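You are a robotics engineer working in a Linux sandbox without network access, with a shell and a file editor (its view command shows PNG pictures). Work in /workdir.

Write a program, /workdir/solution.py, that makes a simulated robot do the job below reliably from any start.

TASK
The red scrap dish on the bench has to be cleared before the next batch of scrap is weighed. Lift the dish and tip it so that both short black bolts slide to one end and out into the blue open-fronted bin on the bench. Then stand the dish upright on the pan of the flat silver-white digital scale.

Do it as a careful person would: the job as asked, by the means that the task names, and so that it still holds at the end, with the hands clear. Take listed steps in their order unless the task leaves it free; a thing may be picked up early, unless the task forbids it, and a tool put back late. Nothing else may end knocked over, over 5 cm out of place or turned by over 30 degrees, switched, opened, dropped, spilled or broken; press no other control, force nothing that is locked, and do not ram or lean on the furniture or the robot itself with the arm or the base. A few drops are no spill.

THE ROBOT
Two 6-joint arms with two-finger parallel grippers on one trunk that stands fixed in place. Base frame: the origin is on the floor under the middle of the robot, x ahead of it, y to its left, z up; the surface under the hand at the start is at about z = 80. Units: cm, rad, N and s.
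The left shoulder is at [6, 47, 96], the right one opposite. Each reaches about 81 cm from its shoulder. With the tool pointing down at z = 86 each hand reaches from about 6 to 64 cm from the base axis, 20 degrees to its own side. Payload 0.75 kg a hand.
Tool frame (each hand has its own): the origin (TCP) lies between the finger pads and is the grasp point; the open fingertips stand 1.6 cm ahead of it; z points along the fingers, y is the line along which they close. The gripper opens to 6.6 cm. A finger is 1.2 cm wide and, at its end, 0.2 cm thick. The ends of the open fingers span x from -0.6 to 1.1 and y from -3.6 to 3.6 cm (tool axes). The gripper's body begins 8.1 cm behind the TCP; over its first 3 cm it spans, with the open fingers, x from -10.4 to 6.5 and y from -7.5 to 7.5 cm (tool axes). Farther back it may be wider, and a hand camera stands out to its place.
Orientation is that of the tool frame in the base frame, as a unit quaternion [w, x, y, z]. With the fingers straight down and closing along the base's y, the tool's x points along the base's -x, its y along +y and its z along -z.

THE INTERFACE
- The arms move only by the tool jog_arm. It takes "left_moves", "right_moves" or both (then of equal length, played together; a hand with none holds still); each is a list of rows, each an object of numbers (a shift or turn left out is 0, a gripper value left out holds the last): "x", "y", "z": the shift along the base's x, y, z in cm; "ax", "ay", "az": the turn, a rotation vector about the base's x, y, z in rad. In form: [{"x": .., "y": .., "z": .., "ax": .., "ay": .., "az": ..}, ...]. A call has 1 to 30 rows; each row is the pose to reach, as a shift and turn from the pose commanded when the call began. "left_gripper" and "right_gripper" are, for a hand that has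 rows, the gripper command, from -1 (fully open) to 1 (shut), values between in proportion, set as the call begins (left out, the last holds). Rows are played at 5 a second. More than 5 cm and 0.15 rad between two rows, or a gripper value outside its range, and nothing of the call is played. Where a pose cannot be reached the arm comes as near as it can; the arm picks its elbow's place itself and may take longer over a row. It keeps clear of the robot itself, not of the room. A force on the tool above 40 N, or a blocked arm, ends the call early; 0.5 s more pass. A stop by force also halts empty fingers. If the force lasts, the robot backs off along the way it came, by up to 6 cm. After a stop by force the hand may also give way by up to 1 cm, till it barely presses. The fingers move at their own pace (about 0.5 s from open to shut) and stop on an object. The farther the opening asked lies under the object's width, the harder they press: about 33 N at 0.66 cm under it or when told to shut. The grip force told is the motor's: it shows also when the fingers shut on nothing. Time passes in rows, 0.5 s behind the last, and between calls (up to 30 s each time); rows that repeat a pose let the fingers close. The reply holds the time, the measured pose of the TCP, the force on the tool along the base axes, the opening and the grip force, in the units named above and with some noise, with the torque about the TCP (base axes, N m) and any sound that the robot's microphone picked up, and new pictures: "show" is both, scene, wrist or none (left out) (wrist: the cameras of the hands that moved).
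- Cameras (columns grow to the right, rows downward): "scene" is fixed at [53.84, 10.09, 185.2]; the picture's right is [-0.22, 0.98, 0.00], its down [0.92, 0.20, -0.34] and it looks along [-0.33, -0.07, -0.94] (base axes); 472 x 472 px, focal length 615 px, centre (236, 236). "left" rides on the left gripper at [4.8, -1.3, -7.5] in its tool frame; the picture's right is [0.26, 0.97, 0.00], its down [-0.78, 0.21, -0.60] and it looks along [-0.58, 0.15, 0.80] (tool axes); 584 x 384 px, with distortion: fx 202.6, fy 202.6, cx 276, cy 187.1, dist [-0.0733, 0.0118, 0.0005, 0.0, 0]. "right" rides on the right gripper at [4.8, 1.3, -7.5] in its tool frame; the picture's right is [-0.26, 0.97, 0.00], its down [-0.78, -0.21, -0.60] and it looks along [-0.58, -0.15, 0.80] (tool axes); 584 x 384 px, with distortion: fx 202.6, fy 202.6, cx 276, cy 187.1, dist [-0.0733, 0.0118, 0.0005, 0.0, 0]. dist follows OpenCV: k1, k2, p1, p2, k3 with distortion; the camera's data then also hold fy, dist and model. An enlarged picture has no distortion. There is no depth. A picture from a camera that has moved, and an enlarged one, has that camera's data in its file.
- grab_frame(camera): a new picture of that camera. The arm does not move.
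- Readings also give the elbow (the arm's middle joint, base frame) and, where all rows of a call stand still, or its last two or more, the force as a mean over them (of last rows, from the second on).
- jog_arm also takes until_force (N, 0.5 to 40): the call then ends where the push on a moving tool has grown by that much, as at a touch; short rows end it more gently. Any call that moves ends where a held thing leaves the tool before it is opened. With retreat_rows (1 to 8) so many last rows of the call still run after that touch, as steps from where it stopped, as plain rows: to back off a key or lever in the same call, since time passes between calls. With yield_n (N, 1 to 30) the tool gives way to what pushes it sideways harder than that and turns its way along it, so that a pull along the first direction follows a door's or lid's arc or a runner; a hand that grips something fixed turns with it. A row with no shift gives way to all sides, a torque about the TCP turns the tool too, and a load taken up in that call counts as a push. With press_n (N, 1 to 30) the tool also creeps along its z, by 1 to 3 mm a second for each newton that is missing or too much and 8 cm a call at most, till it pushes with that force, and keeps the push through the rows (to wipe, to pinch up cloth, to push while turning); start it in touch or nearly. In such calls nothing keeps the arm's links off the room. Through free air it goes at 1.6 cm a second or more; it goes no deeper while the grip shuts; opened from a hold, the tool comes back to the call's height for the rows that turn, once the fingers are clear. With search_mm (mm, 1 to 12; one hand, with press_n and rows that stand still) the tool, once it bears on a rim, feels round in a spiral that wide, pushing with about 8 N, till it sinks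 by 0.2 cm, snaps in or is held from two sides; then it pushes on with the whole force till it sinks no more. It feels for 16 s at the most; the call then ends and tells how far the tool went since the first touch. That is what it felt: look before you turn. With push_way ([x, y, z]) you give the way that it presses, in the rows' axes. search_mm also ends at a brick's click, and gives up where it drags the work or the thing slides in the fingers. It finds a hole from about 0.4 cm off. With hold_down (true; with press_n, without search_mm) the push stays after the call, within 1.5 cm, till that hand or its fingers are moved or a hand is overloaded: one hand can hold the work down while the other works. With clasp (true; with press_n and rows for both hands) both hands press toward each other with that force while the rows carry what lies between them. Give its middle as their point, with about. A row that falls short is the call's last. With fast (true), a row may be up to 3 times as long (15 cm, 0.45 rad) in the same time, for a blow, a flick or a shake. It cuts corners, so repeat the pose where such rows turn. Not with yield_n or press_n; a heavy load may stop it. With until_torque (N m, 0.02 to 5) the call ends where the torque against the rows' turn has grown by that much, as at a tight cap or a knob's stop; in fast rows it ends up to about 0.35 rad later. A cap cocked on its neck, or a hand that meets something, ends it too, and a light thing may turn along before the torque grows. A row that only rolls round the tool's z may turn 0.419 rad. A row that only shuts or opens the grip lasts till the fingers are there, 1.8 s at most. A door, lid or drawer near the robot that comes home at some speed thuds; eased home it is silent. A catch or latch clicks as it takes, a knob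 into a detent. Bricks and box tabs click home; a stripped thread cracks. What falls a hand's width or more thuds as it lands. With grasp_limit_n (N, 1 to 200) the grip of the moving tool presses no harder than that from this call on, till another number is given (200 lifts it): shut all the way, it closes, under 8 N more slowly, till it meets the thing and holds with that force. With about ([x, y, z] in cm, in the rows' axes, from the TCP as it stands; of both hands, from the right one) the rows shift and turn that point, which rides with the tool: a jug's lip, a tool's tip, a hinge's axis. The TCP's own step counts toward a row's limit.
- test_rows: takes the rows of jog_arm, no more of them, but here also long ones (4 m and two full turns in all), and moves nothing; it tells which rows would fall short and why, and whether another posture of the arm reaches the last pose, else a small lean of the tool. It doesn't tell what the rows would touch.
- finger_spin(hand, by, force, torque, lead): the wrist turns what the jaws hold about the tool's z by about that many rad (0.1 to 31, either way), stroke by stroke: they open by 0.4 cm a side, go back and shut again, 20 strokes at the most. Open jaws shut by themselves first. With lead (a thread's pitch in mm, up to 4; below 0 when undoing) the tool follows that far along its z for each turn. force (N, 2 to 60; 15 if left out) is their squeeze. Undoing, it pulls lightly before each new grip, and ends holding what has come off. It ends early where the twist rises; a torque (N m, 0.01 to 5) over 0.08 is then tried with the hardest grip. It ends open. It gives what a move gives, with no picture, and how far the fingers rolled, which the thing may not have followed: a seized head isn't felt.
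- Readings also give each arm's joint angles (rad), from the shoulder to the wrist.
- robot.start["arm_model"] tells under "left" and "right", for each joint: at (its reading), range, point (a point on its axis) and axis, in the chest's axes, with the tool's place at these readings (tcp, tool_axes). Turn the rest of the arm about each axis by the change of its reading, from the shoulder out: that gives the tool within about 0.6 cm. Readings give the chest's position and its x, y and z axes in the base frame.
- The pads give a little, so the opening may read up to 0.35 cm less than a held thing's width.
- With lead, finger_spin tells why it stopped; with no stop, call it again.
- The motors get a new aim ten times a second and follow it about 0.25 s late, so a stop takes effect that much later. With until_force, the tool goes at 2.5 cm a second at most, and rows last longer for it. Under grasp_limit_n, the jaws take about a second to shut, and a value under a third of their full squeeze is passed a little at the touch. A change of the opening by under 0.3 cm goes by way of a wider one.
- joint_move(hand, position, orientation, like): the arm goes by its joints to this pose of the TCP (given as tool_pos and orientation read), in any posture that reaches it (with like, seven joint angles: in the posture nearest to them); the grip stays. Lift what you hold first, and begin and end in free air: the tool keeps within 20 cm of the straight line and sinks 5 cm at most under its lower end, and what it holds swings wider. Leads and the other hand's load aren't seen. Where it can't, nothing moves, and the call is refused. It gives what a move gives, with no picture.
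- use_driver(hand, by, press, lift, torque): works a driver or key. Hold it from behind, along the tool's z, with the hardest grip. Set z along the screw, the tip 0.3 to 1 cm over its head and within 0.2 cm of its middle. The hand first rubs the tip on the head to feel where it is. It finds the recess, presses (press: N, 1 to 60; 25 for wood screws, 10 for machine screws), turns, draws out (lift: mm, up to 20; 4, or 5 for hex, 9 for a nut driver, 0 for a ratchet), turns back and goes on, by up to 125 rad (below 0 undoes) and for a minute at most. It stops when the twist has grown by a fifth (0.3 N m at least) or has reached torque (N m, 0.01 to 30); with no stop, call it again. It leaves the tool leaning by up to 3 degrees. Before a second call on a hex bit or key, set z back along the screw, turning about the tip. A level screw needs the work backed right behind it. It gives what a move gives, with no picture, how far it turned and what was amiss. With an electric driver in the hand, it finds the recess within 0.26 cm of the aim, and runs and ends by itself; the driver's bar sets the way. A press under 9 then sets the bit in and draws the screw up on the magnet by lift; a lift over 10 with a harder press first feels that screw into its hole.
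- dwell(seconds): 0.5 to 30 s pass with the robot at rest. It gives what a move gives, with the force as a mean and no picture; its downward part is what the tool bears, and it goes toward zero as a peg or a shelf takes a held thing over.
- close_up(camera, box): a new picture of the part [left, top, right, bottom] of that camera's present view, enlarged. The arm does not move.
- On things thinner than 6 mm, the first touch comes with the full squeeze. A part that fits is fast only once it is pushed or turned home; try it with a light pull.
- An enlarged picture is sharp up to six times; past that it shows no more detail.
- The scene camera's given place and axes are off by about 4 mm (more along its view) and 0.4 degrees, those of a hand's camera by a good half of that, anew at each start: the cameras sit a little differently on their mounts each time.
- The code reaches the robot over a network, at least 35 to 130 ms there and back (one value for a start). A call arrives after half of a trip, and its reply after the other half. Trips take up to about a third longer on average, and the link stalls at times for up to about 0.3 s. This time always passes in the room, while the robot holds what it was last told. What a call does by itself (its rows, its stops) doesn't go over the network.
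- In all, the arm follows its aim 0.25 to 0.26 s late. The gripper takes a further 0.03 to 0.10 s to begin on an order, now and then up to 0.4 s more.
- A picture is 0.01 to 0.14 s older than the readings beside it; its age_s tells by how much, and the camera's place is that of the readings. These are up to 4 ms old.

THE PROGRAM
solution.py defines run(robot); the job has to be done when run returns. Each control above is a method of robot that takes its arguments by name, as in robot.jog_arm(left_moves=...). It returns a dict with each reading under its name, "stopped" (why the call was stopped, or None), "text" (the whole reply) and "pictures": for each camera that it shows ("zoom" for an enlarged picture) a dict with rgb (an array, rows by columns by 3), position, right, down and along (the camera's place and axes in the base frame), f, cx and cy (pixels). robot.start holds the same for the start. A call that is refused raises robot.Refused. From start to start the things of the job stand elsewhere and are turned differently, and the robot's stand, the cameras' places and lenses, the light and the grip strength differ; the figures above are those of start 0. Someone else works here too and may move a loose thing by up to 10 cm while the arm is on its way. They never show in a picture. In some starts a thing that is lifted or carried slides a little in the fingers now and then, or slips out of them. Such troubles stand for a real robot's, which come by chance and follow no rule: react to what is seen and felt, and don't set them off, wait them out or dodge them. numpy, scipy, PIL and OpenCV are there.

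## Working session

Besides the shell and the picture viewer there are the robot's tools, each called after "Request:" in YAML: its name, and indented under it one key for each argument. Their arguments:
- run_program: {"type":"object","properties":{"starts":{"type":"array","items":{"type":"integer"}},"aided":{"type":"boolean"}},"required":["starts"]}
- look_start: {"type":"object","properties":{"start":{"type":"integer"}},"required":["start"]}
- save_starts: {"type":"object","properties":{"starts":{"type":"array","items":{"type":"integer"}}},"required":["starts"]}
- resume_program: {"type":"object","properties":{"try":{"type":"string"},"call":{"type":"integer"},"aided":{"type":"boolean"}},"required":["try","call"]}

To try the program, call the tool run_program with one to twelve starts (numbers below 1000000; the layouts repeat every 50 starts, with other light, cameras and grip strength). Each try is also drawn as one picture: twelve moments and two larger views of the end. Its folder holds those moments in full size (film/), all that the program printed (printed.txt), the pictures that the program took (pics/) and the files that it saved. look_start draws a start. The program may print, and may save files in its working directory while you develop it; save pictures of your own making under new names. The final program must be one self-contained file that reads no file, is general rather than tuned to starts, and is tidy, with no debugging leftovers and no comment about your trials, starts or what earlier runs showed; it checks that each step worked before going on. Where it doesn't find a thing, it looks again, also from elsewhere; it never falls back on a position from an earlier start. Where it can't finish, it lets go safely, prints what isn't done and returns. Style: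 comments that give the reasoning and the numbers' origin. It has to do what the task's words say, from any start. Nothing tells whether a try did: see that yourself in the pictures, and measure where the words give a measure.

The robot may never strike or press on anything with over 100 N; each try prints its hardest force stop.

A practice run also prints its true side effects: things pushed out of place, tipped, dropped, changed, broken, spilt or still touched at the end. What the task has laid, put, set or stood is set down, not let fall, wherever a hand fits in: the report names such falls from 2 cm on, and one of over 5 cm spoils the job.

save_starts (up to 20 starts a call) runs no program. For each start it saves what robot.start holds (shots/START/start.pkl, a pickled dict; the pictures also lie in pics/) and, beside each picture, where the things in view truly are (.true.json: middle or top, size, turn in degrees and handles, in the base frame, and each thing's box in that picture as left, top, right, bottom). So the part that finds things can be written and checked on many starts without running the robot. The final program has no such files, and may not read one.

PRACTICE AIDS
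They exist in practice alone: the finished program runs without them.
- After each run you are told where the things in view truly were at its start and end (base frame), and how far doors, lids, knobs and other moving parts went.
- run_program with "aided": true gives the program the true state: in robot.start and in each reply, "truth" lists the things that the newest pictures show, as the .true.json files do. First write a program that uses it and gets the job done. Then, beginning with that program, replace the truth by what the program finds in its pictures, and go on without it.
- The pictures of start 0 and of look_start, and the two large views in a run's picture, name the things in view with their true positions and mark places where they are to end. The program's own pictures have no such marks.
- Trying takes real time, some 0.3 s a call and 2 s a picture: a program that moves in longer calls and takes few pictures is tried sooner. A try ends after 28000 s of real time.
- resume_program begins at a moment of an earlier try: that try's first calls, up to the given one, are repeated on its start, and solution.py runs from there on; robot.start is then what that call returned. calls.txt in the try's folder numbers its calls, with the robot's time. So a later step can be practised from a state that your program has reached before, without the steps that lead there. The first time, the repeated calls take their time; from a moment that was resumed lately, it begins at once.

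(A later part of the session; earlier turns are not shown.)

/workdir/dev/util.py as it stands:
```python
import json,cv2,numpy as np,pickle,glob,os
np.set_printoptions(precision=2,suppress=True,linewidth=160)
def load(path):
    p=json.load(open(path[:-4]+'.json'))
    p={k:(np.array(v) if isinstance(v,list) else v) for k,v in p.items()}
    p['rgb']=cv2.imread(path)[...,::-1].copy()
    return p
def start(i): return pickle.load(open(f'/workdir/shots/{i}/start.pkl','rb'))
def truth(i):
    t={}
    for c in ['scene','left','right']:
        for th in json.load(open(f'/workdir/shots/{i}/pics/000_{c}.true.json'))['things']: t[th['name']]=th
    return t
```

```bash
cd /workdir && cat src/c_arm.py src/d_plan.py
```

```text
# ---------------------------------------------------------------- moving

FULL_OPENING = 6.6
WALL_OPENING = 2.4    # 1 cm of play on each side of the wall, and room beside the bolts


class Arm:
    """One arm: its kinematics, its readings and its moves.

    The joints have friction, so the tool rests up to 0.5 cm above its aim after going down
    and 1.7 cm below it after going up. Rows count from the aim, which is therefore tracked.
    """

    def __init__(self, robot, side):
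        self.robot, self.side, self.reading = robot, side, robot.start
        model = robot.start["arm_model"][side]
        _, self.shoulder, _, elbow, _, wrist, _ = (np.array(model["point"])
                                                   + robot.start["chest position"])
        self.upper, self.fore = norm(elbow - self.shoulder), norm(wrist - elbow)
        self.hand = norm(np.subtract(model["tcp"], model["point"][5]))
        # The upper arm is cranked: it leans this much more than its joint reads.
        lean_axis = np.array(model["axis"][1])
        self.crank = np.arctan2(np.cross(Z, elbow - self.shoulder) @ lean_axis,
                                (elbow - self.shoulder)[2]) - model["at"][1]
        self.sense = np.sign(model["axis"][0][2])    # the arms' yaw and roll joints are mirrored
        self.limits = np.delete(model["range"], 2, axis=0)    # the third joint is a dummy
        self.aim = self.tool
        self.grasp = None    # the tool's pose in the frame of the dish that it holds
        self.trail = []      # the way that it has carried the dish
        # At rest the hand hangs beside its shoulder with its bracket turned toward the other
        # arm: there it hides nothing of the bench, even from a scene camera behind the robot.
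        outward = np.sign(self.shoulder[1])
        self.rest = level(6, 24 * outward, 106, -outward * np.pi / 2) @ pose(0, turn(Y * np.pi))

    @property
    def tool(self):
        quaternion = np.roll(self.reading[self.side + "_orientation"], -1)
        return pose(self.reading[self.side + "_tool_pos"],
                    Rotation.from_quat(quaternion).as_matrix())

    @property
    def opening(self):
        return self.reading[self.side + "_gripper_width"]

    @property
    def upthrust(self):
        """Upward force on the tool; the joints' friction alone makes -10 to 10 N of it."""
        return self.reading[self.side + "_contact_force"][2]

    @property
    def dish(self):
        return self.tool @ inv(self.grasp)

    @property
    def holding(self):
        """Shut on the dish's wall the jaws read about 0.2 cm, on nothing 0.01."""
        return 0.07 < self.opening < 1.9 and self.reading[self.side + "_gripper_force"] > 5

    def forward(self, joints):
        """Tool poses for rows of joint angles."""
        yaw, lift, bend, roll, pitch, twist = np.asarray(joints).T
        base = spin(Z, self.sense * yaw)
        forearm = base @ spin(Y, lift + bend)
        axes = forearm @ spin(Z, self.sense * roll) @ spin(Y, pitch) @ spin(Z, self.sense * twist)
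        places = (self.shoulder + self.upper * (base @ spin(Y, lift + self.crank))[:, :, 2]
                  + self.fore * forearm[:, :, 2] + self.hand * axes[:, :, 2])
        return [pose(*entry) for entry in zip(places, axes)]

    def inverse(self, poses):
        """Joint angles (elbow up, wrist bent down) and the reach to spare, for tool poses."""
        poses = np.asarray(poses)
        wrist = poses[:, :3, 3] - self.hand * poses[:, :3, 2] - self.shoulder
        span = norm(wrist, axis=1)

        def angle_at(near, far):
            return np.arccos(np.clip((near ** 2 + span ** 2 - far ** 2) / (2 * near * span), -1, 1))

        yaw = np.arctan2(wrist[:, 1], wrist[:, 0])
        slant = np.arccos(wrist[:, 2] / span)
        lift = slant - angle_at(self.upper, self.fore) - self.crank
        forearm = slant + angle_at(self.fore, self.upper)
        M = (spin(Z, yaw) @ spin(Y, forearm)).transpose(0, 2, 1) @ poses[:, :3, :3]
        joints = np.c_[self.sense * yaw, lift, forearm - lift,
                       self.sense * np.arctan2(M[:, 1, 2], M[:, 0, 2]),
                       np.arccos(np.clip(M[:, 2, 2], -1, 1)),
                       self.sense * np.arctan2(M[:, 2, 1], -M[:, 2, 0])]
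        return joints, self.upper + self.fore - span

    def leeway(self, path):
        """How far (rad) a path stays from joint limits, full stretch and a straight wrist."""
        joints, spare = self.inverse(path)
        if len(path) > 1 and np.abs(np.diff(joints, axis=0)).max() > 0.7:
            return -1.0    # a joint would have to jump
        return min((joints - self.limits[:, 0]).min(), (self.limits[:, 1] - joints).min(),
                   joints[:, 4].min() - 0.2, spare.min() / 15)

    def swing(self, start, end):
        """A path on which all joints turn evenly; good for an empty hand in free air."""
        a, b = self.inverse([start, end])[0]
        count = 2 + int(np.abs(b - a).max() / 0.08)
        return self.forward(np.linspace(a, b, count)[1:-1].reshape(-1, 6)) + [end] \
            if count > 2 else [end]

    def parts(self):
        """The arm's convex parts in the base frame, fingers first."""
        tool = self.tool
        wrist, elbow = apply(tool, -Z * self.hand), np.array(self.reading[self.side + "_elbow"])
        cube = corners((-4, 4), (-4, 4), (-4, 4))
        return ([apply(tool, part) for part in hand_parts(self.opening)]
                + [np.vstack([cube + elbow, cube + other]) for other in (wrist, self.shoulder)])

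    def follow(self, path, pace=3.0, turn_pace=0.12, opening=None):
        """Move the aim through the poses, by at most `pace` cm and `turn_pace` rad a row."""
        path = [self.aim] + list(path)
        costs = [max(1e-6, *np.divide(apart(a, b), (pace, turn_pace)))
                 for a, b in zip(path, path[1:])]
        marks = np.r_[0, np.cumsum(costs)]
        stations = np.linspace(0, marks[-1], int(np.ceil(marks[-1])) + 1)[1:]
        at = np.interp(stations, marks, np.arange(len(path)))
        legs = np.minimum(at.astype(int), len(costs) - 1)
        rows = [blend(path[leg], path[leg + 1], share) for leg, share in zip(legs, at - legs)]
        for first in range(0, len(rows), 30):
            self.jog(rows[first:first + 30], opening)
        if apart(self.tool, self.aim)[0] > 4:
            self.aim = self.tool
            raise Setback(f"the {self.side} hand did not get where it was sent")

    def carry(self, path):
        self.trail += path
        self.follow(path, pace=2.0)

    def retrace(self, way):
        """Go back along a way from the pose reached, higher by what the arm trails going up."""
        reached = np.argmin([sum(apart(T, self.aim)) for T in way])
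        self.follow([raised(T, 1.5) for T in way[reached::-1]], pace=2.0, turn_pace=0.1)

    def jog(self, poses, opening=None):
        moves = [dict(zip(("x", "y", "z", "ax", "ay", "az"),
                          map(float, np.r_[T[:3, 3] - self.aim[:3, 3],
                                           rotvec(T[:3, :3] @ self.aim[:3, :3].T)])))
                 for T in poses]
        order = {self.side + "_moves": moves}
        if opening is not None:
            order[self.side + "_gripper"] = 1 - 2 * opening / FULL_OPENING
        self.reading = self.robot.jog_arm(**order)
        self.aim = poses[-1]
        if self.reading["stopped"]:
            self.aim = self.tool
            raise Setback(f"the {self.side} arm stopped: {self.reading['stopped']}")

    def grip(self, opening):
        """Set the jaws; five rows cover their 0.5 s of travel and a late start."""
        self.jog([self.aim] * 5, opening)

    def nudge(self, target, pace):
        """Shift the aim by what the measured pose lacks, so that friction's offset is kept."""
        tool = self.tool
        self.follow([pose(self.aim[:3, 3] + target[:3, 3] - tool[:3, 3],
                          target[:3, :3] @ tool[:3, :3].T @ self.aim[:3, :3])], pace)


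# ---------------------------------------------------------------- planning

MARGIN = 1.3          # least gap to anything: the readings are off by about 1 cm
SIDE_MARGIN = 3.0     # the same, plus up to 1.7 cm that friction bends a long move
CARRY_MARGIN = 3.7    # the same, plus 0.7 cm for the sag of the held dish
EDGE_MARGIN = 5.5     # the same, plus a slide in the fingers: the dish must not catch on an edge
PINCH_HEIGHT = 2.6    # of the TCP in the dish: the fingertips stay 0.5 cm off its floor
HOVER = 3.3           # over the grasp: the fingertips are then 1.2 cm above the rim
STAGE = 8.0           # over the grasp: the hand's camera has the whole dish in view
TIP_STEP = 5          # degrees between the poses of the tipping
SAFE_TIP = 70         # degrees; the end wall still holds the bolts safely
ON_END = 90           # the end wall is level
FULL_TIP = 125        # steel slides off it at 110 to 114, and the reading may be 8 too high
EXTRA_TIP = 20        # at most so much more for a bolt that lingers
LIP_RISES = (0.3, 1.0, 2.0, 3.5, 5.0, 7.0)    # over the least height, to keep the hand off the bin


def hand_points():
    """Points along all edges of the hand, and how much of the margin each may use up."""
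    points, allowance = [], []
    for index, part in enumerate(hand_parts(WALL_OPENING)):
        pairs = np.array([(a, b) for i, a in enumerate(part) for b in part[:i]])
        shares = np.linspace(0, 1, 7)[:, None, None]
        dense = (pairs[:, 0] * shares + pairs[:, 1] * (1 - shares)).reshape(-1, 3)
        dense = np.vstack([part, dense[np.unique(np.round(dense / 2), axis=0,
                                                 return_index=True)[1]]])
        points.append(dense)
        # The fingertips are guided by the hand's camera, so they may come 1 cm nearer.
        allowance.append(np.full(len(dense), 1.0 if index in (0, 2) else 0.0))
    return np.vstack(points), np.concatenate(allowance)


HAND_POINTS, HAND_ALLOWANCE = hand_points()
DISH_POINTS = np.vstack([ring(5, 4, 1.1, 0), corners((-2.5, 0, 2.5), (-4, 0, 4), (0,)),
                         corners((-5, 5), (0,), (0,))])


def swept(path, points):
    path = np.asarray(path)
    return points @ path[:, :3, :3].transpose(0, 2, 1) + path[:, None, :3, 3]


@dataclass
class World:
    """What was last seen. `back` is the x at which the working strip of the bench ends."""
    dish: np.ndarray = None
    bin: np.ndarray = None
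    scale: np.ndarray = None
    back: float = np.inf

    def blocks(self, points):
        """For each thing in the way, the points' level distance from it and the z of its top."""
        x, y = points[..., 0], points[..., 1]
        things = [(ground_gap(points, T, size), BENCH + size[2])
                  for T, size in ((self.bin, BIN_SIZE), (self.scale, SCALE_SIZE)) if T is not None]
        return things + [(x - 22, 84),                                   # the robot's stand
                         (np.hypot(x - 6, np.abs(y) - 47) - 11, 101),    # the arms' bases
                         (self.back + 4 - x, 88),      # behind the strip stand low fixtures
                         (self.back + 11 - x, 130)]    # and then tall tools

    def gaps(self, points):
        z = points[..., 2]
        return np.min([z - BENCH] + [corner_gap(gap, z - top) for gap, top in self.blocks(points)],
                      axis=0)

    def hand_gap(self, path):
        return (self.gaps(swept(path, HAND_POINTS)) + HAND_ALLOWANCE).min()

    def lift_needed(self, points):
        """How far each row of points must rise to pass safely over all that is not tall."""
        safe = [np.where(gap < SIDE_MARGIN, top + EDGE_MARGIN, BENCH + CARRY_MARGIN)
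                for gap, top in self.blocks(points) if top < BENCH + 10]
        return (np.max(safe, axis=0) - points[..., 2]).max(-1)


def pinch(end, side, along, lean):
    """The tool's pose in the dish's frame for a pinch on a long wall.

    The fingers lean toward the pouring end (`end` is its sign on the dish's x), with the
    camera on that side. The lean is taken off the angle that the wrist must turn through
    to tip the dish, and it lengthens the reach.
    """
    z = X * end * np.sin(lean) - Z * np.cos(lean)
    x = X * end * np.cos(lean) + Z * np.sin(lean)
    return pose((end * along, side * (DISH_SIZE[1] - DISH_WALL) / 2, PINCH_HEIGHT),
                np.c_[x, np.cross(z, x), z])


def eased(grasp):
    """The grasp to stand the dish down with. If it has swung so far in the fingers that the
    hand's back would touch the bench, it goes down aslant and swings back as it lands."""
    grasp = grasp @ pose(0, turn(Y * min(42 * DEG - np.arcsin(grasp[2, 0]), 0)))
    # However deep the pinch looks, the dish's floor keeps the fingertips off the bench.
    return raised(grasp, max(PINCH_HEIGHT - grasp[2, 3], 0))


def lip_of(grasp):
    """The middle of the rim at the pouring end, which is on the camera's side of the hand."""
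    return np.array([np.sign(grasp[0, 0]) * DISH_SIZE[0] / 2, 0, DISH_SIZE[2]])


def can_hold(world, arm, dish, grasp):
    """Whether the arm can go straight down to this grasp and up again."""
    path = [raised(dish @ grasp, height) for height in (STAGE, HOVER, 0)]
    return arm.leeway(path) > 0.1 and world.hand_gap(path) > MARGIN


def can_surely_hold(world, arm, spot, grasp):
    """The same for a dish that is yet to be stood there, up to 0.7 cm and 5 degrees off."""
    return all(can_hold(world, arm, spot @ level(x, y, 0, yaw * DEG), grasp)
               for x, y, yaw in corners((-0.5, 0.5), (-0.5, 0.5), (-5, 5)))


def grasps(world, arm, dish, bolts=(), holds=can_hold, leans=(30, 20, 10, 0)):
    """The pinches that the arm can take, with their costs, best first."""
    bolts = apply(inv(dish), np.reshape(bolts, (-1, 3)))
    found = []
    for end, side, along, lean in product((1, -1), (1, -1), (-1.5, 0.0, 1.5), leans):
        if lean > 30:
            along = max(along, -0.8)    # else the inner finger's back would meet the end wall
        grasp = pinch(end, side, along, lean * DEG)
        if holds(world, arm, dish, grasp):
            # The inner fingertip needs a patch of 3.2 x 2.2 cm along the wall, free of bolts.
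            finger = apply(grasp, Z * FINGERTIP / 2)
            crowding = max((min(2.5 - abs(x - finger[0]), 3.1 - abs(y - finger[1]))
                            for x, y, _ in bolts), default=0.0)
            ease = min(arm.leeway([dish @ grasp]), 0.3)
            found.append((3 * max(crowding, 0) + 0.3 * along + 0.05 * abs(lean - 30) - 2 * ease,
                          grasp))
    return sorted(found, key=lambda entry: entry[0])


def carry_path(world, arm, grasp, start, end):
    """Tool poses that take the level dish from pose to pose as low as is safe, or None."""
    turning = wrap(yaw_of(end) - yaw_of(start))
    turns = [turning] + ([turning - np.sign(turning) * 2 * np.pi] if abs(turning) > 1 else [])
    shares = np.linspace(0, 1, 25)
    body = np.vstack([DISH_POINTS, apply(grasp, HAND_POINTS)])
    # The turn may come late or early, and the way may bow toward the arm's shoulder:
    # either keeps the wrist within reach while it swings round the dish.
    for bow, whole_turn, (begin, finish) in product((0, 6, 12), turns,
                                                    ((0, 1), (0.4, 1), (0, 0.6))):
        places = start[:2, 3] + np.outer(shares, end[:2, 3] - start[:2, 3])
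        inward = arm.shoulder[:2] - places
        places += bow * np.sin(np.pi * shares)[:, None] * inward / norm(inward, axis=1)[:, None]
        yaws = yaw_of(start) + whole_turn * np.clip((shares - begin) / (finish - begin), 0, 1)
        across = [level(*place, BENCH, yaw) for place, yaw in zip(places, yaws)]
        if arm.leeway([raised(T, 8) @ grasp for T in across[2:]]) < -0.2:
            continue
        lifts = world.lift_needed(swept(across, body))
        lifts[[0, -1]] = np.maximum(lifts[[0, -1]], (start[2, 3] - BENCH, end[2, 3] - BENCH))
        # Ramps of 1 in 1.5 lead up to and down from each high place.
        lifts = (lifts - norm(places - places[:, None], axis=-1) / 1.5).max(-1)
        across = [raised(T, lift) for T, lift in zip(across, lifts)] + [end]
        path = [T @ grasp for T in across]
        # A dish that has slid in the fingers may leave the arm tight at the very beginning.
        if (arm.leeway(path) > -0.1 and arm.leeway(path[2:]) > 0.06
                and min(world.hand_gap(path[2:]),
                        world.gaps(swept(across[2:], DISH_POINTS)).min()) > MARGIN):
            return path
    return None


def tipping(world, grasp, heading, lip_height):
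    """Dish poses, TIP_STEP apart, that tip it about its lip, which stays over one spot."""
    lip = lip_of(grasp)
    # The bolts should land 1.5 cm behind the bin's middle, away from the low front; they
    # leave the lip with a little speed and come down about 1 cm beyond it.
    spot = apply(world.bin, Y * 1.5) - turn(Z * heading) @ X
    angles = np.arange(0, FULL_TIP + EXTRA_TIP + 1, TIP_STEP) * DEG
    # Until the dish is on end its bottom edge hangs under the lip, and the arm lags.
    heights = lip_height + np.maximum(np.cos(angles), 0) * (lip[2] + CARRY_MARGIN - MARGIN)
    return [pose((*spot[:2], height) - axes @ lip, axes) for height, axes in zip(
        heights, turn(Z * heading) @ spin(Y, angles) @ turn(Z * np.pi * (lip[0] < 0)))]


@dataclass
class Pour:
    cost: float
    way_there: list    # tool poses
    tipping: list      # dish poses


def plan_pour(world, arm, grasp, start, rises=LIP_RISES, spare=0):
    """The heading that lets the lip stay lowest with room for the wrist, or None.

    `spare` (0 or 1) asks for enough room that a pinch a little off its plan will do too.
    """
    options = []
    for heading in np.arange(0, 360, 10) * DEG:
        for rise in rises:
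            dishes = tipping(world, grasp, heading, BENCH + BIN_SIZE[2] + MARGIN + rise)
            path = [T @ grasp for T in dishes[:FULL_TIP // TIP_STEP + 1]]
            leeway = arm.leeway(path)
            if leeway < -0.3:
                break
            gap = world.hand_gap(path[::-5]) if leeway > 0.06 + 0.07 * spare else 0.0
            if gap > MARGIN + 0.3 + 0.4 * spare:
                options.append((rise - 0.7 * min(gap, 4) - 6 * min(leeway, 0.3), dishes))
                if gap > 4:
                    break
    for cost, dishes in sorted(options, key=lambda entry: entry[0])[:25]:
        way_there = carry_path(world, arm, grasp, start, dishes[0])
        if way_there:
            return Pour(cost, way_there, dishes)
    return None


def grasp_for_pouring(world, arm, dish, bolts, holds, leans=(40, 30, 20, 10, 0), rises=LIP_RISES):
    """The pinch that suits both the bolts' places and the pour, or None."""
    tried, options = [], []
    for cost, grasp in grasps(world, arm, dish, bolts, holds, leans):
        # The two best for each wall and end are enough to choose from.
        kind = (grasp[0, 0] > 0, grasp[1, 3] > 0)
        if tried.count(kind) < 2:
            tried.append(kind)
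            pour = plan_pour(world, arm, grasp, dish, rises, spare=1)
            if pour:
                options.append((cost + pour.cost, grasp))
    return min(options, key=lambda entry: entry[0])[1] if options else None


# A bolt that falls far might bounce over the bin's low front. A lip up to 5 cm over the walls
# will do; else it is worth moving the dish to where it can be held for a lip 3.3 cm over them.
grasp_for_fair_pouring = partial(grasp_for_pouring, rises=LIP_RISES[:4])
grasp_for_low_pouring = partial(grasp_for_pouring, leans=(40, 30), rises=LIP_RISES[:3])


def plan_set_down(world, arm, grasp, start, spots, suits=None):
    """The first spot that suits and on which the arm can stand the dish, and the way; or None."""
    for spot in spots:
        if can_hold(world, arm, spot, eased(grasp)):
            path = carry_path(world, arm, grasp, start, raised(spot, CARRY_MARGIN))
            if path and (suits is None or suits(spot)):
                return spot, path
    return None


def pan_spots(world, arm, grasp, start):
    """The middle of the pan with the dish turned this way or that, the easiest first."""
    spots = [level(*apply(world.scale, PAN), yaw_of(world.scale) + yaw * DEG)
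             for yaw in range(0, 360, 30)]
    return sorted(spots, key=lambda T: apart(T, start)[1] - 10 * min(arm.leeway([T @ grasp]), 0.3))


def grasp_for_weighing(world, arm, dish, bolts, holds):
    """A pinch with which the arm can take the dish to the pan, or None."""
    for _, grasp in grasps(world, arm, dish, bolts, holds):
        if plan_set_down(world, arm, grasp, dish, pan_spots(world, arm, grasp, dish)):
            return grasp
    return None


def bench_spots(world):
    """Free places for the dish between the two arms, the most open and central first."""
    found = []
    for behind, y, yaw in product((12, 14, 10, 16), range(-14, 15, 2), range(0, 360, 30)):
        # The strip is 23 cm deep, so these places lie within the bench's front edge.
        spot = level(world.back - behind, y, BENCH, yaw * DEG)
        points = apply(spot, DISH_POINTS)
        gap = min(ground_gap(points, world.bin, BIN_SIZE).min(),
                  ground_gap(points, world.scale, SCALE_SIZE).min())
        if gap > 2.5:
            found.append((0.15 * abs(y) + 0.1 * abs(behind - 13) + 0.02 * abs(yaw % 180 - 90)
                          - 0.5 * min(gap, 7), spot))
    return [spot for _, spot in sorted(found, key=lambda entry: entry[0])]


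def free_path(world, arm, start, end):
    """A way for the empty hand that keeps above both of its ends and clear of everything."""
    def gap(path):
        dip = min(T[2, 3] for T in path) - min(start[2, 3], end[2, 3])
        return min(world.hand_gap(path), 5 + dip) if arm.leeway(path) > 0 else 0.0

    ways = []
    for height in (0, 6, 12):
        first, last = (raised(T, height if T[2, 3] < 105 else 0) for T in (start, end))
        ways.append([first] + arm.swing(first, last) + [end])
    return max(ways, key=lambda path: min(gap(path), 4))


def lookout(world, arm, place):
    """The easiest tool pose in which the hand's camera looks down on a place from 29 cm."""
    # Leaning by 10 degrees puts the place between the fingertips and the picture's top.
    lean = pose((3.4, 0, 21), turn(Y * 190 * DEG))
    poses = [level(*place[:2], BENCH, yaw * DEG) @ lean for yaw in range(0, 360, 20)]
    return max(poses, key=lambda T: min(arm.leeway([T]), world.hand_gap([T]) / 10, 0.3)
               - 0.05 * apart(T, arm.rest)[1])
```

```bash
cd /workdir && cat src/e_job.py; cat dev/t41.py; cat dev/hook.py
```

```text
# ---------------------------------------------------------------- the job

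GOOD_FIT = 0.6       # share of an outline that must fit; the right thing gives 0.75 to 1
GOOD_SCALE = 0.7
FIRM_HOLD = 0.9      # the fingertips' least depth below the rim; a fresh pinch has 1.8 cm
ROUNDS = 15          # the plain case takes three


def has_moved(T, before):
    """More than the fits differ from picture to picture, with part of the thing covered."""
    distance, angle = apart(T, before)
    return distance > 1.5 or angle > 10 * DEG


def levelled(T, z=BENCH):
    return level(*T[:2, 3], z, yaw_of(T))


class Job:
    def __init__(self, robot):
        self.robot = robot
        self.arms = [Arm(robot, side) for side in ("left", "right")]
        self.world = World()
        self.bolts = []    # places of the bolts that lie in the dish
        self.binned = 0    # how many bolts have been seen in the bin
        self.shifts = 0    # how often the dish has been moved to get a better hold
        self.tips = 0      # how often the dish has been tipped all the way
        self.weighed = False

    # ---- looking

    def scene(self):
        picture = self.robot.grab_frame(camera="scene")["pictures"]["scene"]
        return View("scene", picture, [part for arm in self.arms for part in arm.parts()])

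    def hand_view(self, arm):
        picture = self.robot.grab_frame(camera=arm.side)["pictures"][arm.side]
        return HandView(arm.side, picture, arm.parts()[:4])

    def close_up(self, view, T, radius):
        point = T[:3, 3]
        reach = min(radius * view.K[0, 0] / view.distance(point), view.size.min() / 2 - 1)
        middle = np.clip(view.pixels(point), reach, view.size - 1 - reach)
        reply = self.robot.close_up(camera=view.camera,
                                    box=[int(v) for v in np.r_[middle - reach, middle + reach]])
        return type(view)(view.camera, reply["pictures"]["zoom"], view.robot_parts)

    def nearest_arms(self, place):
        return sorted(self.arms, key=lambda arm: norm(arm.shoulder[:2] - place[:2]))

    def views(self, places):
        """The scene camera's view and then, as long as more are wanted, the hands' views down
        on these places."""
        yield self.scene()
        for place in places:
            self.clear_hands()
            arm = self.nearest_arms(place)[0]
            arm.follow(free_path(self.world, arm, arm.aim, lookout(self.world, arm, place)),
                       opening=FULL_OPENING)
            yield self.hand_view(arm)

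    def find_scale(self, view):
        finder = ScaleFinder(view)
        T, score = (None, 0.0) if self.world.scale is None else finder.refine(self.world.scale)
        if score < GOOD_SCALE:
            T, score = finder.search()
        return T if score >= GOOD_SCALE else None

    def survey(self):
        """Find the dish with the bolts in it, the bin and the scale."""
        world, dish, bin_pose, scale = self.world, None, None, None
        for view in self.views([(34, y) for y in (5, 25, -5, -25)]):
            if dish is None:
                T, share = find_standing(view, RED_DISH)
                if share >= GOOD_FIT:
                    dish, dish_view = T, view
                    self.bolts = bolts_in_dish(self.close_up(view, T, 9), T)
            if bin_pose is None:
                T, share = find_standing(view, BLUE_BIN)
                if share >= GOOD_FIT:
                    world.bin = bin_pose = levelled(T)
            if scale is None:
                scale = self.find_scale(view.past(dish))
            missing = [name for name, T in (("dish", dish), ("bin", bin_pose), ("scale", scale))
                       if T is None]
            if not missing:
                break
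        else:
            raise Setback(f"the {' and the '.join(missing)} could not be found")
        world.scale, world.dish = scale, levelled(dish)
        if world.back == np.inf:
            world.back = apply(scale, ring(8.5, 11, SCALE_CORNER, 0))[:, 0].max()
        if ground_gap(dish[:3, 3], scale, SCALE_SIZE) < 0:
            top = raised(dish, SCALE_SIZE[2])
            world.dish = levelled(track(dish_view, RED_DISH, top, dish_view.standing)[0],
                                  BENCH + SCALE_SIZE[2])
        # Within 2.5 cm of the pan's middle, all of the dish is on the pan however it is turned.
        self.weighed = norm(apply(inv(scale), world.dish[:3, 3]) - PAN) < 2.5
        self.clear_hands()

    def count_binned(self):
        """The bin's near wall may hide a bolt from the scene camera; then a hand looks in."""
        places = []    # in the bin's frame
        for view in self.views([self.world.bin[:3, 3]]):
            T, share = track(view, BLUE_BIN, self.world.bin, view.standing)
            if share >= GOOD_FIT:
                found = bolts_in_bin(self.close_up(view, T, 12), T)
                seen = [apply(inv(T), place) for place in found]
                places = seen + [old for old in places if all(norm(old - new) > 3 for new in seen)]
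            if len(places) >= BOLTS:
                break
        self.binned = len(places)
        self.clear_hands()

    def dish_from_hand(self, arm, guess):
        """The dish as the hand's camera sees it. The error of the hand's read pose is in this
        result too, so the two cancel when the hand is sent by it."""
        dish, share = track(self.hand_view(arm), RED_DISH, guess, HAND_EYE)
        if share < GOOD_FIT:
            raise Setback("the dish is not where it was")
        return dish

    def measure_hold(self, arm):
        """See how the dish sits in the fingers, as it may have slid; gives the hand's view."""
        view = self.hand_view(arm)
        for swivel in (0, 0.5, -0.5, 1.0, -1.0) if arm.holding else ():
            guess = arm.tool @ pose(0, turn(Y * swivel)) @ inv(arm.grasp)
            dish, share = track(view, RED_DISH, guess, PINCHED)
            if share >= GOOD_FIT:
                arm.grasp = inv(dish) @ arm.tool
                return view
        raise Setback("the dish is not in the fingers")

    def true_offset(self, view, arm, point, otherwise=np.zeros(3)):
        """How far a point of the held dish truly lies from its reading, unless the arm hides it.

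        The bin and the scale were found by the scene camera too, so its own error cancels.
        """
        seen, share = track(self.close_up(view, arm.dish, 11), RED_DISH, arm.dish, IN_AIR)
        offset = apply(seen, point) - apply(arm.dish, point)
        return offset if share >= GOOD_FIT and norm(offset) < 4 else otherwise

    def bin_moved(self, view):
        """The arm may cover all of the bin, so only blue in a new place tells of a move."""
        T, share = track(view, BLUE_BIN, self.world.bin, view.standing)
        if share < GOOD_FIT:
            T, share = find_standing(view, BLUE_BIN)
        moved = share >= GOOD_FIT and has_moved(T, self.world.bin)
        if moved:
            self.world.bin = levelled(T)
        return moved

    def scale_moved(self, view):
        T = self.find_scale(view)
        moved = T is not None and has_moved(T, self.world.scale)
        if moved:
            self.world.scale = T
        return moved

    def steady_scene(self, dish):
        """A scene view if it shows the bin and the scale where they were, else None."""
        view = self.scene()
        moved = [self.bin_moved(view.past(dish)), self.scale_moved(view.past(dish))]
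        return None if any(moved) else view

    # ---- handling the dish

    def take(self, arm, grasp):
        """Go down over the wall by the hand's camera, pinch it and lift the dish."""
        world, dish = self.world, self.world.dish
        stage = raised(dish @ grasp, STAGE)
        arm.follow(free_path(world, arm, arm.aim, stage), opening=WALL_OPENING)
        for attempt in range(7):
            dish = self.dish_from_hand(arm, dish)
            if apart(dish, world.dish)[0] > 3.5:
                raise Setback("the dish has been moved")
            hover = dish @ raised(grasp, HOVER)
            off = apply(inv(dish), arm.tool[:3, 3]) - apply(inv(dish), hover[:3, 3])
            # Friction may keep the last millimetres from coming, so the demand eases a little.
            if (norm(off[:2]) < 0.32 + 0.03 * attempt and off[2] < 0.6
                    and apart(arm.tool, hover)[1] < 3 * DEG):
                break
            # The first step stops 1.5 cm short, since going up again would turn the friction.
            arm.nudge(raised(hover, 1.5) if attempt == 0 else hover, pace=1.5)
        else:
            raise Setback("the hand could not be lined up with the dish")
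        if not self.steady_scene(dish):
            raise Setback("the bin or the scale has been moved")
        seat = raised(arm.tool, -HOVER - off[2])
        for _ in range(3):
            if arm.tool[2, 3] - seat[2, 3] > 0.2:
                arm.nudge(seat, pace=0.7)
        seen = inv(self.dish_from_hand(arm, dish)) @ arm.tool
        if abs(seen[1, 3] - grasp[1, 3]) > 0.9 or apart(seen, grasp)[0] > 1.5:
            raise Setback("the fingers are not astride the wall")
        arm.grip(0)
        if not arm.holding:
            raise Setback("the fingers missed the wall")
        arm.grasp, arm.trail = grasp, [raised(arm.aim, CARRY_MARGIN + 0.6)]
        arm.follow(arm.trail, pace=1.0)
        self.measure_hold(arm)

    def lower(self, arm):
        """Go down in small steps until something bears the dish; then let go."""
        lowest, free = BENCH + arm.grasp[2, 3] - 3.0, None
        while arm.upthrust < (15 if free is None else free) + 5:
            height = arm.tool[2, 3]
            if height < lowest:
                raise Setback("nothing was felt under the dish")
            arm.jog([raised(arm.aim, -0.4)])
            # Friction reads like a touch until the arm slides; from then on it is steady.
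            if free is None and height - arm.tool[2, 3] > 0.25:
                free = arm.upthrust
        arm.jog([raised(arm.aim, 0.6)])    # takes the push off, so that the fingers do not sink
        if arm.dish[2, 3] > BENCH + 5:     # between the heights of the pan and of the bin's rim
            raise Setback("the dish has met something on its way down")
        arm.grip(WALL_OPENING)
        arm.grasp = None

    def stand(self, arm, spots, suits=None):
        """Stand the held dish on the first of the places in `spots(world)` that will do."""
        world = self.world
        for _ in range(3):
            plan = plan_set_down(world, arm, arm.grasp, arm.dish, spots(world), suits)
            if plan is None:
                raise Setback("no place for the dish is within reach")
            hover = raised(plan[0], CARRY_MARGIN)
            arm.carry(plan[1])
            self.measure_hold(arm)
            view = self.steady_scene(arm.dish)
            if view:
                # One move puts it over the spot and levels it, should it have slid on the way.
                hover[:2, 3] -= self.true_offset(view, arm, Z * 1.5)[:2]
                hover[2, 3] = max(arm.dish[2, 3], hover[2, 3] - 1)
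                arm.nudge(hover @ eased(arm.grasp), pace=1.0)
                if self.steady_scene(arm.dish):
                    self.lower(arm)
                    return
        raise Setback("the things round the place for the dish keep being moved")

    def put_away(self, arm):
        """Stand the held dish on the bench; if no plan is found, where it was taken from."""
        # After a setback the dish may bear on something, and things may stand elsewhere.
        with suppress(Setback):
            arm.follow([raised(arm.aim, 3)], pace=1.0)
            self.measure_hold(arm)
        self.steady_scene(arm.dish)
        if plan_set_down(self.world, arm, arm.grasp, arm.dish, bench_spots(self.world)):
            self.stand(arm, bench_spots)
        else:
            self.put_back(arm)

    def put_back(self, arm):
        arm.retrace(arm.trail)
        self.lower(arm)

    def tip(self, arm, dishes):
        """Tip the dish through these poses and back. Before each stage the aim is set right;
        a moved bin or a slide that spoils the plan ends the tipping early."""
        way, offset, lip = [arm.aim], np.zeros(3), lip_of(arm.grasp)
        # Each tipping that has left a bolt behind adds 10 degrees to the next.
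        stages = sorted({0, SAFE_TIP, ON_END, FULL_TIP, FULL_TIP + min(10 * self.tips, EXTRA_TIP)})
        try:
            for begin, end in zip(stages, stages[1:]):
                if begin <= SAFE_TIP:    # beyond it the dish is too dark for the hand's camera
                    self.measure_hold(arm)
                    if DISH_SIZE[2] - apply(arm.grasp, Z * FINGERTIP)[2] < FIRM_HOLD:
                        raise Setback("the dish has slid too far to be tipped")
                view = self.scene()
                path = [T @ arm.grasp for T in dishes[begin // TIP_STEP:end // TIP_STEP + 1]]
                if (self.bin_moved(view.past(arm.dish)) or arm.leeway(path) < 0.02
                        or self.world.hand_gap(path) < MARGIN - 0.3):
                    return
                offset = self.true_offset(view, arm, lip, offset)
                if begin == 0:
                    way += path
                    arm.follow(path, pace=2.0, turn_pace=0.08)
                else:
                    miss = apply(arm.dish, lip) + offset - apply(arm.aim @ inv(arm.grasp), lip)
                    way += [pose(-miss * (1, 1, 0)) @ T for T in path]
                    # Slowly, so that the bolts drop from the lip and are not flung.
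                    arm.follow(way[-len(path):], pace=1.0, turn_pace=0.04)
            self.robot.dwell(seconds=1.0)
        finally:
            self.tips += tilt_of(arm.dish) > (ON_END + FULL_TIP) / 2 * DEG
            arm.retrace(way)

    def clear_hands(self):
        """Stand down what a hand still holds, and bring both hands to rest."""
        for arm in self.arms:
            if arm.grasp is not None and arm.holding:
                self.put_away(arm)
            self.withdraw(arm)

    def withdraw(self, arm):
        arm.grasp = None
        if apart(arm.aim, arm.rest)[0] > 1:
            if arm.opening < WALL_OPENING - 0.3:
                arm.grip(WALL_OPENING)
            if arm.tool[2, 3] < BENCH + STAGE + 2:
                arm.follow([raised(arm.aim, STAGE)], pace=1.5)
            arm.follow(free_path(self.world, arm, arm.aim, arm.rest))

    # ---- the steps

    def choose(self, grasp_for, goal, dish, holds=can_hold):
        """An arm that can take the dish from this pose to the goal, with its pinch; or None."""
        bolts = apply(dish @ inv(self.world.dish), np.reshape(self.bolts, (-1, 3)))
        for arm in self.nearest_arms(goal[:3, 3]):
            grasp = grasp_for(self.world, arm, dish, bolts, holds)
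            if grasp is not None:
                return arm, grasp
        return None

    def suiting(self, grasp_for, goal):
        """A test of whether a dish stood at some spot could be taken on to the goal."""
        known = {}

        def suits(spot):
            key = spot.tobytes()
            if key not in known:
                known[key] = self.choose(grasp_for, goal, spot, can_surely_hold) is not None
            return known[key]

        return suits

    def shift(self, grasp_for, goal):
        """Move the dish to a place that suits the next step; gives False if there is none."""
        world, suits = self.world, self.suiting(grasp_for, goal)
        for arm in self.nearest_arms(world.dish[:3, 3]):
            for _, grasp in grasps(world, arm, world.dish, self.bolts)[:2]:
                if plan_set_down(world, arm, grasp, world.dish, bench_spots(world), suits):
                    self.take(arm, grasp)
                    self.shifts += 1
                    self.stand(arm, bench_spots, suits)
                    return True
        return False

    def take_for(self, grasp_for, goal):
        """Take the dish for a step and give the arm; or give None if it had to be moved first."""
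        choice = self.choose(grasp_for, goal, self.world.dish)
        if choice:
            self.take(*choice)
            return choice[0]
        if not self.shift(grasp_for, goal):
            raise Setback("neither arm can go on with the dish from where it stands")
        return None

    def empty_dish(self):
        world = self.world
        fair = self.choose(grasp_for_fair_pouring, world.bin, world.dish)
        if not fair and self.shifts < 2 and self.shift(grasp_for_low_pouring, world.bin):
            return
        arm = self.take_for(grasp_for_fair_pouring if fair else grasp_for_pouring, world.bin)
        if arm is None:
            return
        for _ in range(3):
            self.bin_moved(self.scene().past(arm.dish))
            plan = plan_pour(world, arm, arm.grasp, arm.dish)
            if plan is None:
                raise Setback("the bin cannot be reached with this hold")
            arm.carry(plan.way_there)
            self.tip(arm, plan.tipping)
            if not bolts_in_dish(self.measure_hold(arm), arm.dish) and self.tips:
                self.bolts = []
                self.stand(arm, bench_spots, self.suiting(grasp_for_weighing, world.scale))
                return
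        raise Setback("the bolts have not come out")

    def weigh_dish(self):
        arm = self.take_for(grasp_for_weighing, self.world.scale)
        if arm is not None:
            self.stand(arm, lambda world: pan_spots(world, arm, arm.grasp, arm.dish))

    def round(self):
        """Look, and do the next thing that is undone; gives True if nothing more can be done."""
        self.clear_hands()
        self.survey()
        if not self.bolts and self.binned < BOLTS:
            self.count_binned()
        # A bolt that shows in neither place may lie hidden behind the dish's wall.
        if self.bolts or (self.binned < BOLTS and self.tips < 2):
            self.empty_dish()
        elif not self.weighed:
            self.weigh_dish()
        else:
            return True
        return False

    def give_up(self):
        """Stand the dish down in the best way that works, and withdraw the hands."""
        for arm in self.arms:
            for let_go in (self.put_away, self.put_back, self.lower):
                if arm.grasp is not None and arm.holding:
                    with suppress(Setback, self.robot.Refused):
                        let_go(arm)
            with suppress(Setback, self.robot.Refused):
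                self.withdraw(arm)

    def undone(self):
        faults = []
        if self.binned < BOLTS:
            faults.append(f"only {self.binned} of the {BOLTS} bolts were seen in the bin")
        if not self.weighed:
            faults.append("the dish does not stand on the scale")
        return faults


def run(robot):
    job = Job(robot)
    for _ in range(ROUNDS):
        try:
            if job.round():
                break
        except (Setback, robot.Refused) as setback:
            print(f"Setback: {setback}.")
    else:
        job.give_up()
    if job.undone():
        print(f"Not done: {'; '.join(job.undone())}.")
    else:
        print("Done: both bolts are in the bin and the dish stands on the scale.")
from t31 import *
def go(it):
    name,f,parts,T=it; n=int(name[1:])
    B=None
    for m in [n%50+50*k for k in range(6)]:
        if os.path.exists(f'/workdir/shots/{m}'):
            t=truth(m)
            if 'reject bin' in t: B=np.array(t['reject bin']['centre'][:2])
    v=View('scene',load(f),parts); out={}
    for thing,k in ((BLUE_BIN,'bin'),(RED_DISH,'dish')):
        P=patches(v,thing); res=[]
        for o in P:
            S.patches=lambda a,b:[o]
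            G,sh=S.find_standing(v,thing)
            if G is not None:
                m=cv2.fillPoly(np.zeros(v.rgb.shape[:2],np.uint8),[o.astype(np.int32)],1)>0
                res.append((round(sh,2),G[:2,3].round().tolist(),round(float(np.median(v.tint(thing.channel)[m])),2)))
        out[k]=res
    tb=[r for r in out['bin'] if norm(r[1]-B)<4]; fb=[r for r in out['bin'] if norm(r[1]-B)>=4]
    return name,tb,fb,[r for r in out['dish'] if not (30<r[1][0]<45 and abs(r[1][1])<8)]
if __name__=='__main__':
    I=items()
    with Pool() as p: Rr=p.map(go,I)
    print(len(Rr),'true min (rest)',sorted([(r[1],r[0]) for r in Rr if r[0][0]=='r'])[:5])
    print('true tint',np.percentile([r[1][0][2] for r in Rr if r[1]],[0,5,50,100]))
    F=sorted([(x,r[0]) for r in Rr for x in r[2]],reverse=True); print(len(F),F[:14]); print('false tint',np.percentile([x[0][2] for x in F],[0,50,95,100]))
    print('false dish',sorted([(x,r[0]) for r in Rr for x in r[3]],reverse=True)[:6])


# ======== dev hook
import time as _time, pickle as _pickle
_run = run
_LOG = []
def _say(*a):
    _LOG.append(' '.join(str(x) for x in a))
def _r(v, n=1): return np.round(np.asarray(v, float), n).tolist()
class _Spy:
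    def __init__(self, robot):
        self._robot = robot; self.start = robot.start; self.Refused = robot.Refused; self.n = 0; self.last = {}; self.note(robot.start)
    def note(self, r):
        for t in r.get('truth', []) or []:
            if t['name'] in ('scrap dish', 'reject bin', 'digital scale'):
                self.last[t['name']] = t
        self.bolts = [t for t in r.get('truth', []) or [] if t['name'] == 'short reject bolt'] or getattr(self, 'bolts', [])
    def __getattr__(self, name):
        f = getattr(self._robot, name)
        def call(**k):
            r = f(**k); self.n += 1; self.note(r)
            if name == 'jog_arm':
                s = 'left' if 'left_moves' in k else 'right'
                _say('   ', self.n, s[0], len(k[s + '_moves']), 't', r.get('clock'), r[s + '_tool_pos'], 'F', r[s + '_contact_force'], 'q', _r(np.array(r[s + '_joint angles'])[4:], 2), 'w', r[s + '_gripper_width'], r[s + '_gripper_force'], r['stopped'] or '', [l for l in r['text'].split('\n') if 'heard' in l] or '')
            elif name in ('grab_frame', 'close_up'):
                _say('   ', self.n, name, k.get('camera'), self.state())
            return r
        return call
    def state(self):
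        return ' '.join(f"{n.split()[1]}{_r(t['centre'])}y{t['yaw']:.0f}t{t['tilt']:.0f}" for n, t in self.last.items()) + ' b' + str([_r(b['centre']) for b in self.bolts])
def _wrap(owner, name, show):
    f = owner[name] if isinstance(owner, dict) else getattr(owner, name)
    def g(*a, **k):
        t0 = _time.process_time()
        if show is None: _say('>', name, *[x.side for x in a if isinstance(x, Arm)])
        r = f(*a, **k)
        if show: _say('  =', name, show(r, a), '%.1fs' % (_time.process_time() - t0))
        return r
    if isinstance(owner, dict): owner[name] = g
    else: setattr(owner, name, g)
def _P(T): return None if T is None else f"{_r(T[:3, 3])}y{np.degrees(yaw_of(T)):.0f}t{np.degrees(tilt_of(T)):.0f}"
def _G(G): return None if G is None else f"{_r(G[:3, 3])} lean {np.degrees(np.arctan2(G[0, 2], -G[2, 2])):.0f} roll {np.degrees(np.arcsin(G[1, 2])):.0f} twist {np.degrees(np.arcsin(G[1, 0])):.0f}"
for _n in ('round', 'take', 'tip', 'lower', 'stand', 'count_binned', 'put_back', 'give_up', 'fetch_bolt', 'right_dish'):
    if hasattr(Job, _n): _wrap(Job, _n, None)
_wrap(globals(), 'track', lambda r, a: f"{('dish', 0, 'bin')[a[1].channel]} {_P(r[0])} {r[1]:.2f}")
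_wrap(globals(), 'find_standing', lambda r, a: f"{('dish', 0, 'bin')[a[1].channel]} {_P(r[0])} {r[1]:.2f}")
_wrap(globals(), 'bolts_in_dish', lambda r, a: _r(r))
_wrap(globals(), 'bolts_in_bin', lambda r, a: _r(r))
_wrap(Job, 'take', lambda r, a: _G(a[2]))
_wrap(ScaleFinder, 'search', lambda r, a: f"{_P(r[0])} {r[1]:.2f}")
_wrap(Job, 'scale_moved', lambda r, a: r)
_wrap(Job, 'bin_moved', lambda r, a: r)
_wrap(Job, 'true_offset', lambda r, a: f"{_r(r)} seen in bin {_r(apply(inv(a[0].world.bin), apply(a[2].dish, a[3]) + r))}")
_wrap(Job, 'find_scale', lambda r, a: _P(r))
_wrap(Job, 'measure_hold', lambda r, a: _G(a[1].grasp))
_OFF = []
_to = Job.true_offset
def _to2(self, view, arm, point, *a):
    cu = self.robot._robot.close_up; got = []
    real = self.close_up
    def spy(*x):
        v = real(*x); got.append(v); return v
    self.close_up = spy
    try: r = _to(self, view, arm, point, *a)
    finally: del self.close_up
    v = got[0]
    _OFF.append(dict(rgb=v.rgb.astype(np.float16), T=v.T, K=v.K, parts=v.robot_parts, dish=arm.dish, point=point, bin=self.world.bin, scale=self.world.scale, truth=dict(self.robot.last)))
    return r
Job.true_offset = _to2
_Si = Setback.__init__
def _init(self, *a): _say('!!!', *a); _Si(self, *a)
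Setback.__init__ = _init
_JOGS = []
_jog = Arm.jog
def _jog2(self, poses, *a, **k):
    q = lambda: np.delete(self.reading[self.side + '_joint angles'], 2)
    q0, aim0 = q(), self.aim
    _jog(self, poses, *a, **k)
    if self.grasp is not None and tilt_of(self.dish) > 1.0 and 'truth' in self.robot.start:
        self.robot.note(self.robot._robot.grab_frame(camera='scene')); L = self.robot.last
        if 'reject bin' in L:
            B = level(*L['reject bin']['centre'][:2], 80, L['reject bin']['yaw'] * DEG); e = np.sign(self.grasp[0, 0])
            lip = np.array(L['scrap dish']['centre']) + self.dish[:3, :3] @ (5 * e, 0, 1.5)
            w = apply(inv(B), lip); rd = apply(inv(B), apply(self.dish, (5 * e, 0, 3))); am = apply(inv(B), apply(self.aim @ inv(self.grasp), (5 * e, 0, 3)))
            _say('LIP tilt', round(np.degrees(tilt_of(self.dish))), L['scrap dish']['tilt'], 'true', _r(w), 'read', _r(rd), 'aim', _r(am), 'axis', _r(B[:3, :3].T @ self.dish[:3, 1], 2), 'bolts', [_r(apply(inv(B), b['centre'])) for b in self.robot.bolts])
    _JOGS.append(dict(side=self.side, q0=q0, q1=q(), cmd=self.inverse([aim0] + list(poses))[0], tool=self.tool, aim=self.aim, qt=self.inverse([self.tool])[0][0], F=self.reading[self.side + '_contact_force']))
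Arm.jog = _jog2
def run(robot):
    spy = _Spy(robot)
    try: _run(spy)
    finally:
        _say('END', spy.state())
        _pickle.dump(_OFF, open('off.pkl', 'wb'))
        _pickle.dump(_JOGS, open('jogs.pkl', 'wb'))
        open('log.txt', 'w').write('\n'.join(_LOG) + '\n')
```

```bash
cd /workdir && ls; ls runs | tail -15; ls runs/035_start303 runs/035_start303/pics | head -60; cat dev/t31.py; ls shots | wc -l; ls dev
```

```text
build.sh
dev
pics
runs
shots
solution.py
src
start0
034_start273
034_start274
034_start275
035_start300
035_start303
035_start305
035_start309
035_start311
035_start313
035_start316
035_start320
035_start321
035_start326
035_start327
035_start329
runs/035_start303:
calls.txt
film
film.png
jogs.pkl
log.txt
off.pkl
pics
printed.txt
solution.py

runs/035_start303/pics:
000_left.json
000_left.png
000_right.json
000_right.png
000_scene.json
000_scene.png
004_scene.json
004_scene.png
005_zoom.json
005_zoom.png
008_left.json
008_left.png
010_left.json
010_left.png
012_left.json
012_left.png
013_scene.json
013_scene.png
015_left.json
015_left.png
019_left.json
019_left.png
020_scene.json
020_scene.png
024_left.json
024_left.png
025_scene.json
025_scene.png
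026_zoom.json
026_zoom.png
028_scene.json
028_scene.png
029_left.json
029_left.png
030_scene.json
030_scene.png
032_left.json
032_left.png
033_scene.json
033_scene.png
035_left.json
035_left.png
036_scene.json
036_scene.png
039_left.json
039_left.png
040_scene.json
040_scene.png
import sys; sys.path[:0]=['/workdir','/workdir/dev']
from util import *
import solution as S
from solution import *
from multiprocessing import Pool
class R: pass
def scale_truth(n):
    for m in [n%50+50*k for k in range(6)]:
        for f in glob.glob(f'/workdir/shots/{m}/pics/000_*.true.json'):
            J=json.load(open(f)); J=J if isinstance(J,list) else J.get('things',J)
            for t in J:
                if t['name']=='digital scale': return level(*t['centre'][:2],80,t['yaw']*DEG)
def items():
    out=[]
    for d in sorted(glob.glob('/workdir/shots/*')):
        n=int(d.split('/')[-1]); r=R(); r.start=pickle.load(open(d+'/start.pkl','rb'))
        parts=[p for s in ('left','right') for p in Arm(r,s).parts()]
        out.append((f's{n}',d+'/pics/000_scene.png',parts,scale_truth(n)))
    seen=set()
    for d in sorted(glob.glob('/workdir/runs/0[123]*_start*')):
        n=int(d.split('start')[1])
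        if n in seen or not os.path.exists(d+'/pics/003_scene.png'): continue
        seen.add(n); r=R(); r.start=start(0); parts=[]
        for s in ('left','right'):
            a=Arm(r,s); parts+=[apply(a.rest if int(d.split('/')[-1][:3])>31 else pose((17,24*np.sign(a.shoulder[1]),112),turn(Y*np.pi)),p) for p in hand_parts(6.6)]
        out.append((f'r{n}',d+'/pics/003_scene.png',parts,scale_truth(n)))
    return out
def stats(it):
    name,f,parts,T=it
    if T is None: return None
    v=View('scene',load(f),parts); F=ScaleFinder(v)
    T2,sc=F.refine(T); ev,bv=F.in_sight(T2)
    if sc==0: return None
    grid=corners(np.linspace(-7,7,8),np.linspace(-4,9,8),(1.8,)); pts=apply(T2,grid); ok=v.clear(v.pixels(pts))
    g=v.sample(F.grey,pts[None])[0][ok]
    if len(g)<8: return None
    A=np.c_[np.ones(len(g)),grid[ok,:2]]; res=g-A@np.linalg.lstsq(A,g,rcond=None)[0]
    return name,round(float(sc/max(F.plain(T2),1e-3)),2),round(F.plain(T2),2),np.round(np.exp(np.percentile(g,[0,50,80,100]))-10).tolist(),np.round(np.percentile(abs(res),[50,90,100]),2).tolist(),round(float(F.button(np.array([[T2[0,3],T2[1,3],yaw_of(T2)]]))[0]),2) if bv else None,round(ev.mean(),2),round(apart(T,T2)[0],1)
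if __name__=='__main__':
    I=items(); print(len(I))
    with Pool() as p: Rr=[r for r in p.map(stats,I) if r]
    print(len(Rr))
    for r in sorted(Rr,key=lambda r:r[1]*r[2])[:12]: print(r)
    print('darkest')
    for r in sorted(Rr,key=lambda r:r[3][1])[:8]: print(r)
    print('roughest')
    for r in sorted(Rr,key=lambda r:-r[4][1])[:6]: print(r)
    print('button')
    for r in sorted([r for r in Rr if r[5] is not None],key=lambda r:r[5])[:5]: print(r)
    print('cam err',np.percentile([r[-1] for r in Rr],[50,90,99,100]))
80
chk.py
clear.py
dishviews.pkl
events.py
exp1.py
exp2.py
exp3.py
fr.py
geo.py
hook.py
kin.py
lg.sh
lib0.py
lib1.py
lip.py
m.png
mc.py
mc.txt
mc2.py
mc_after.txt
mc_before.txt
mont.py
nudge.py
o0.txt
o1.txt
prof
scenes.pkl
scenes.py
slides.py
src_v1
t1.py
t10.py
t11.py
t12.py
t13.py
t14.py
t15.py
t16.py
t17.py
t18.py
t19.py
t2.py
t20.py
t21.py
t22.py
t23.py
t24.py
t25.py
t26.py
t27.py
t28.py
t29.py
t3.py
t30.py
t31.py
t32.py
t33.py
t34.py
t35.py
t36.py
t37.py
t38.py
t39.py
t4.py
t40.py
t41.py
t42.py
t43.py
t5.py
t6.py
t7.py
t8.py
t9.py
tab.py
util.py
```

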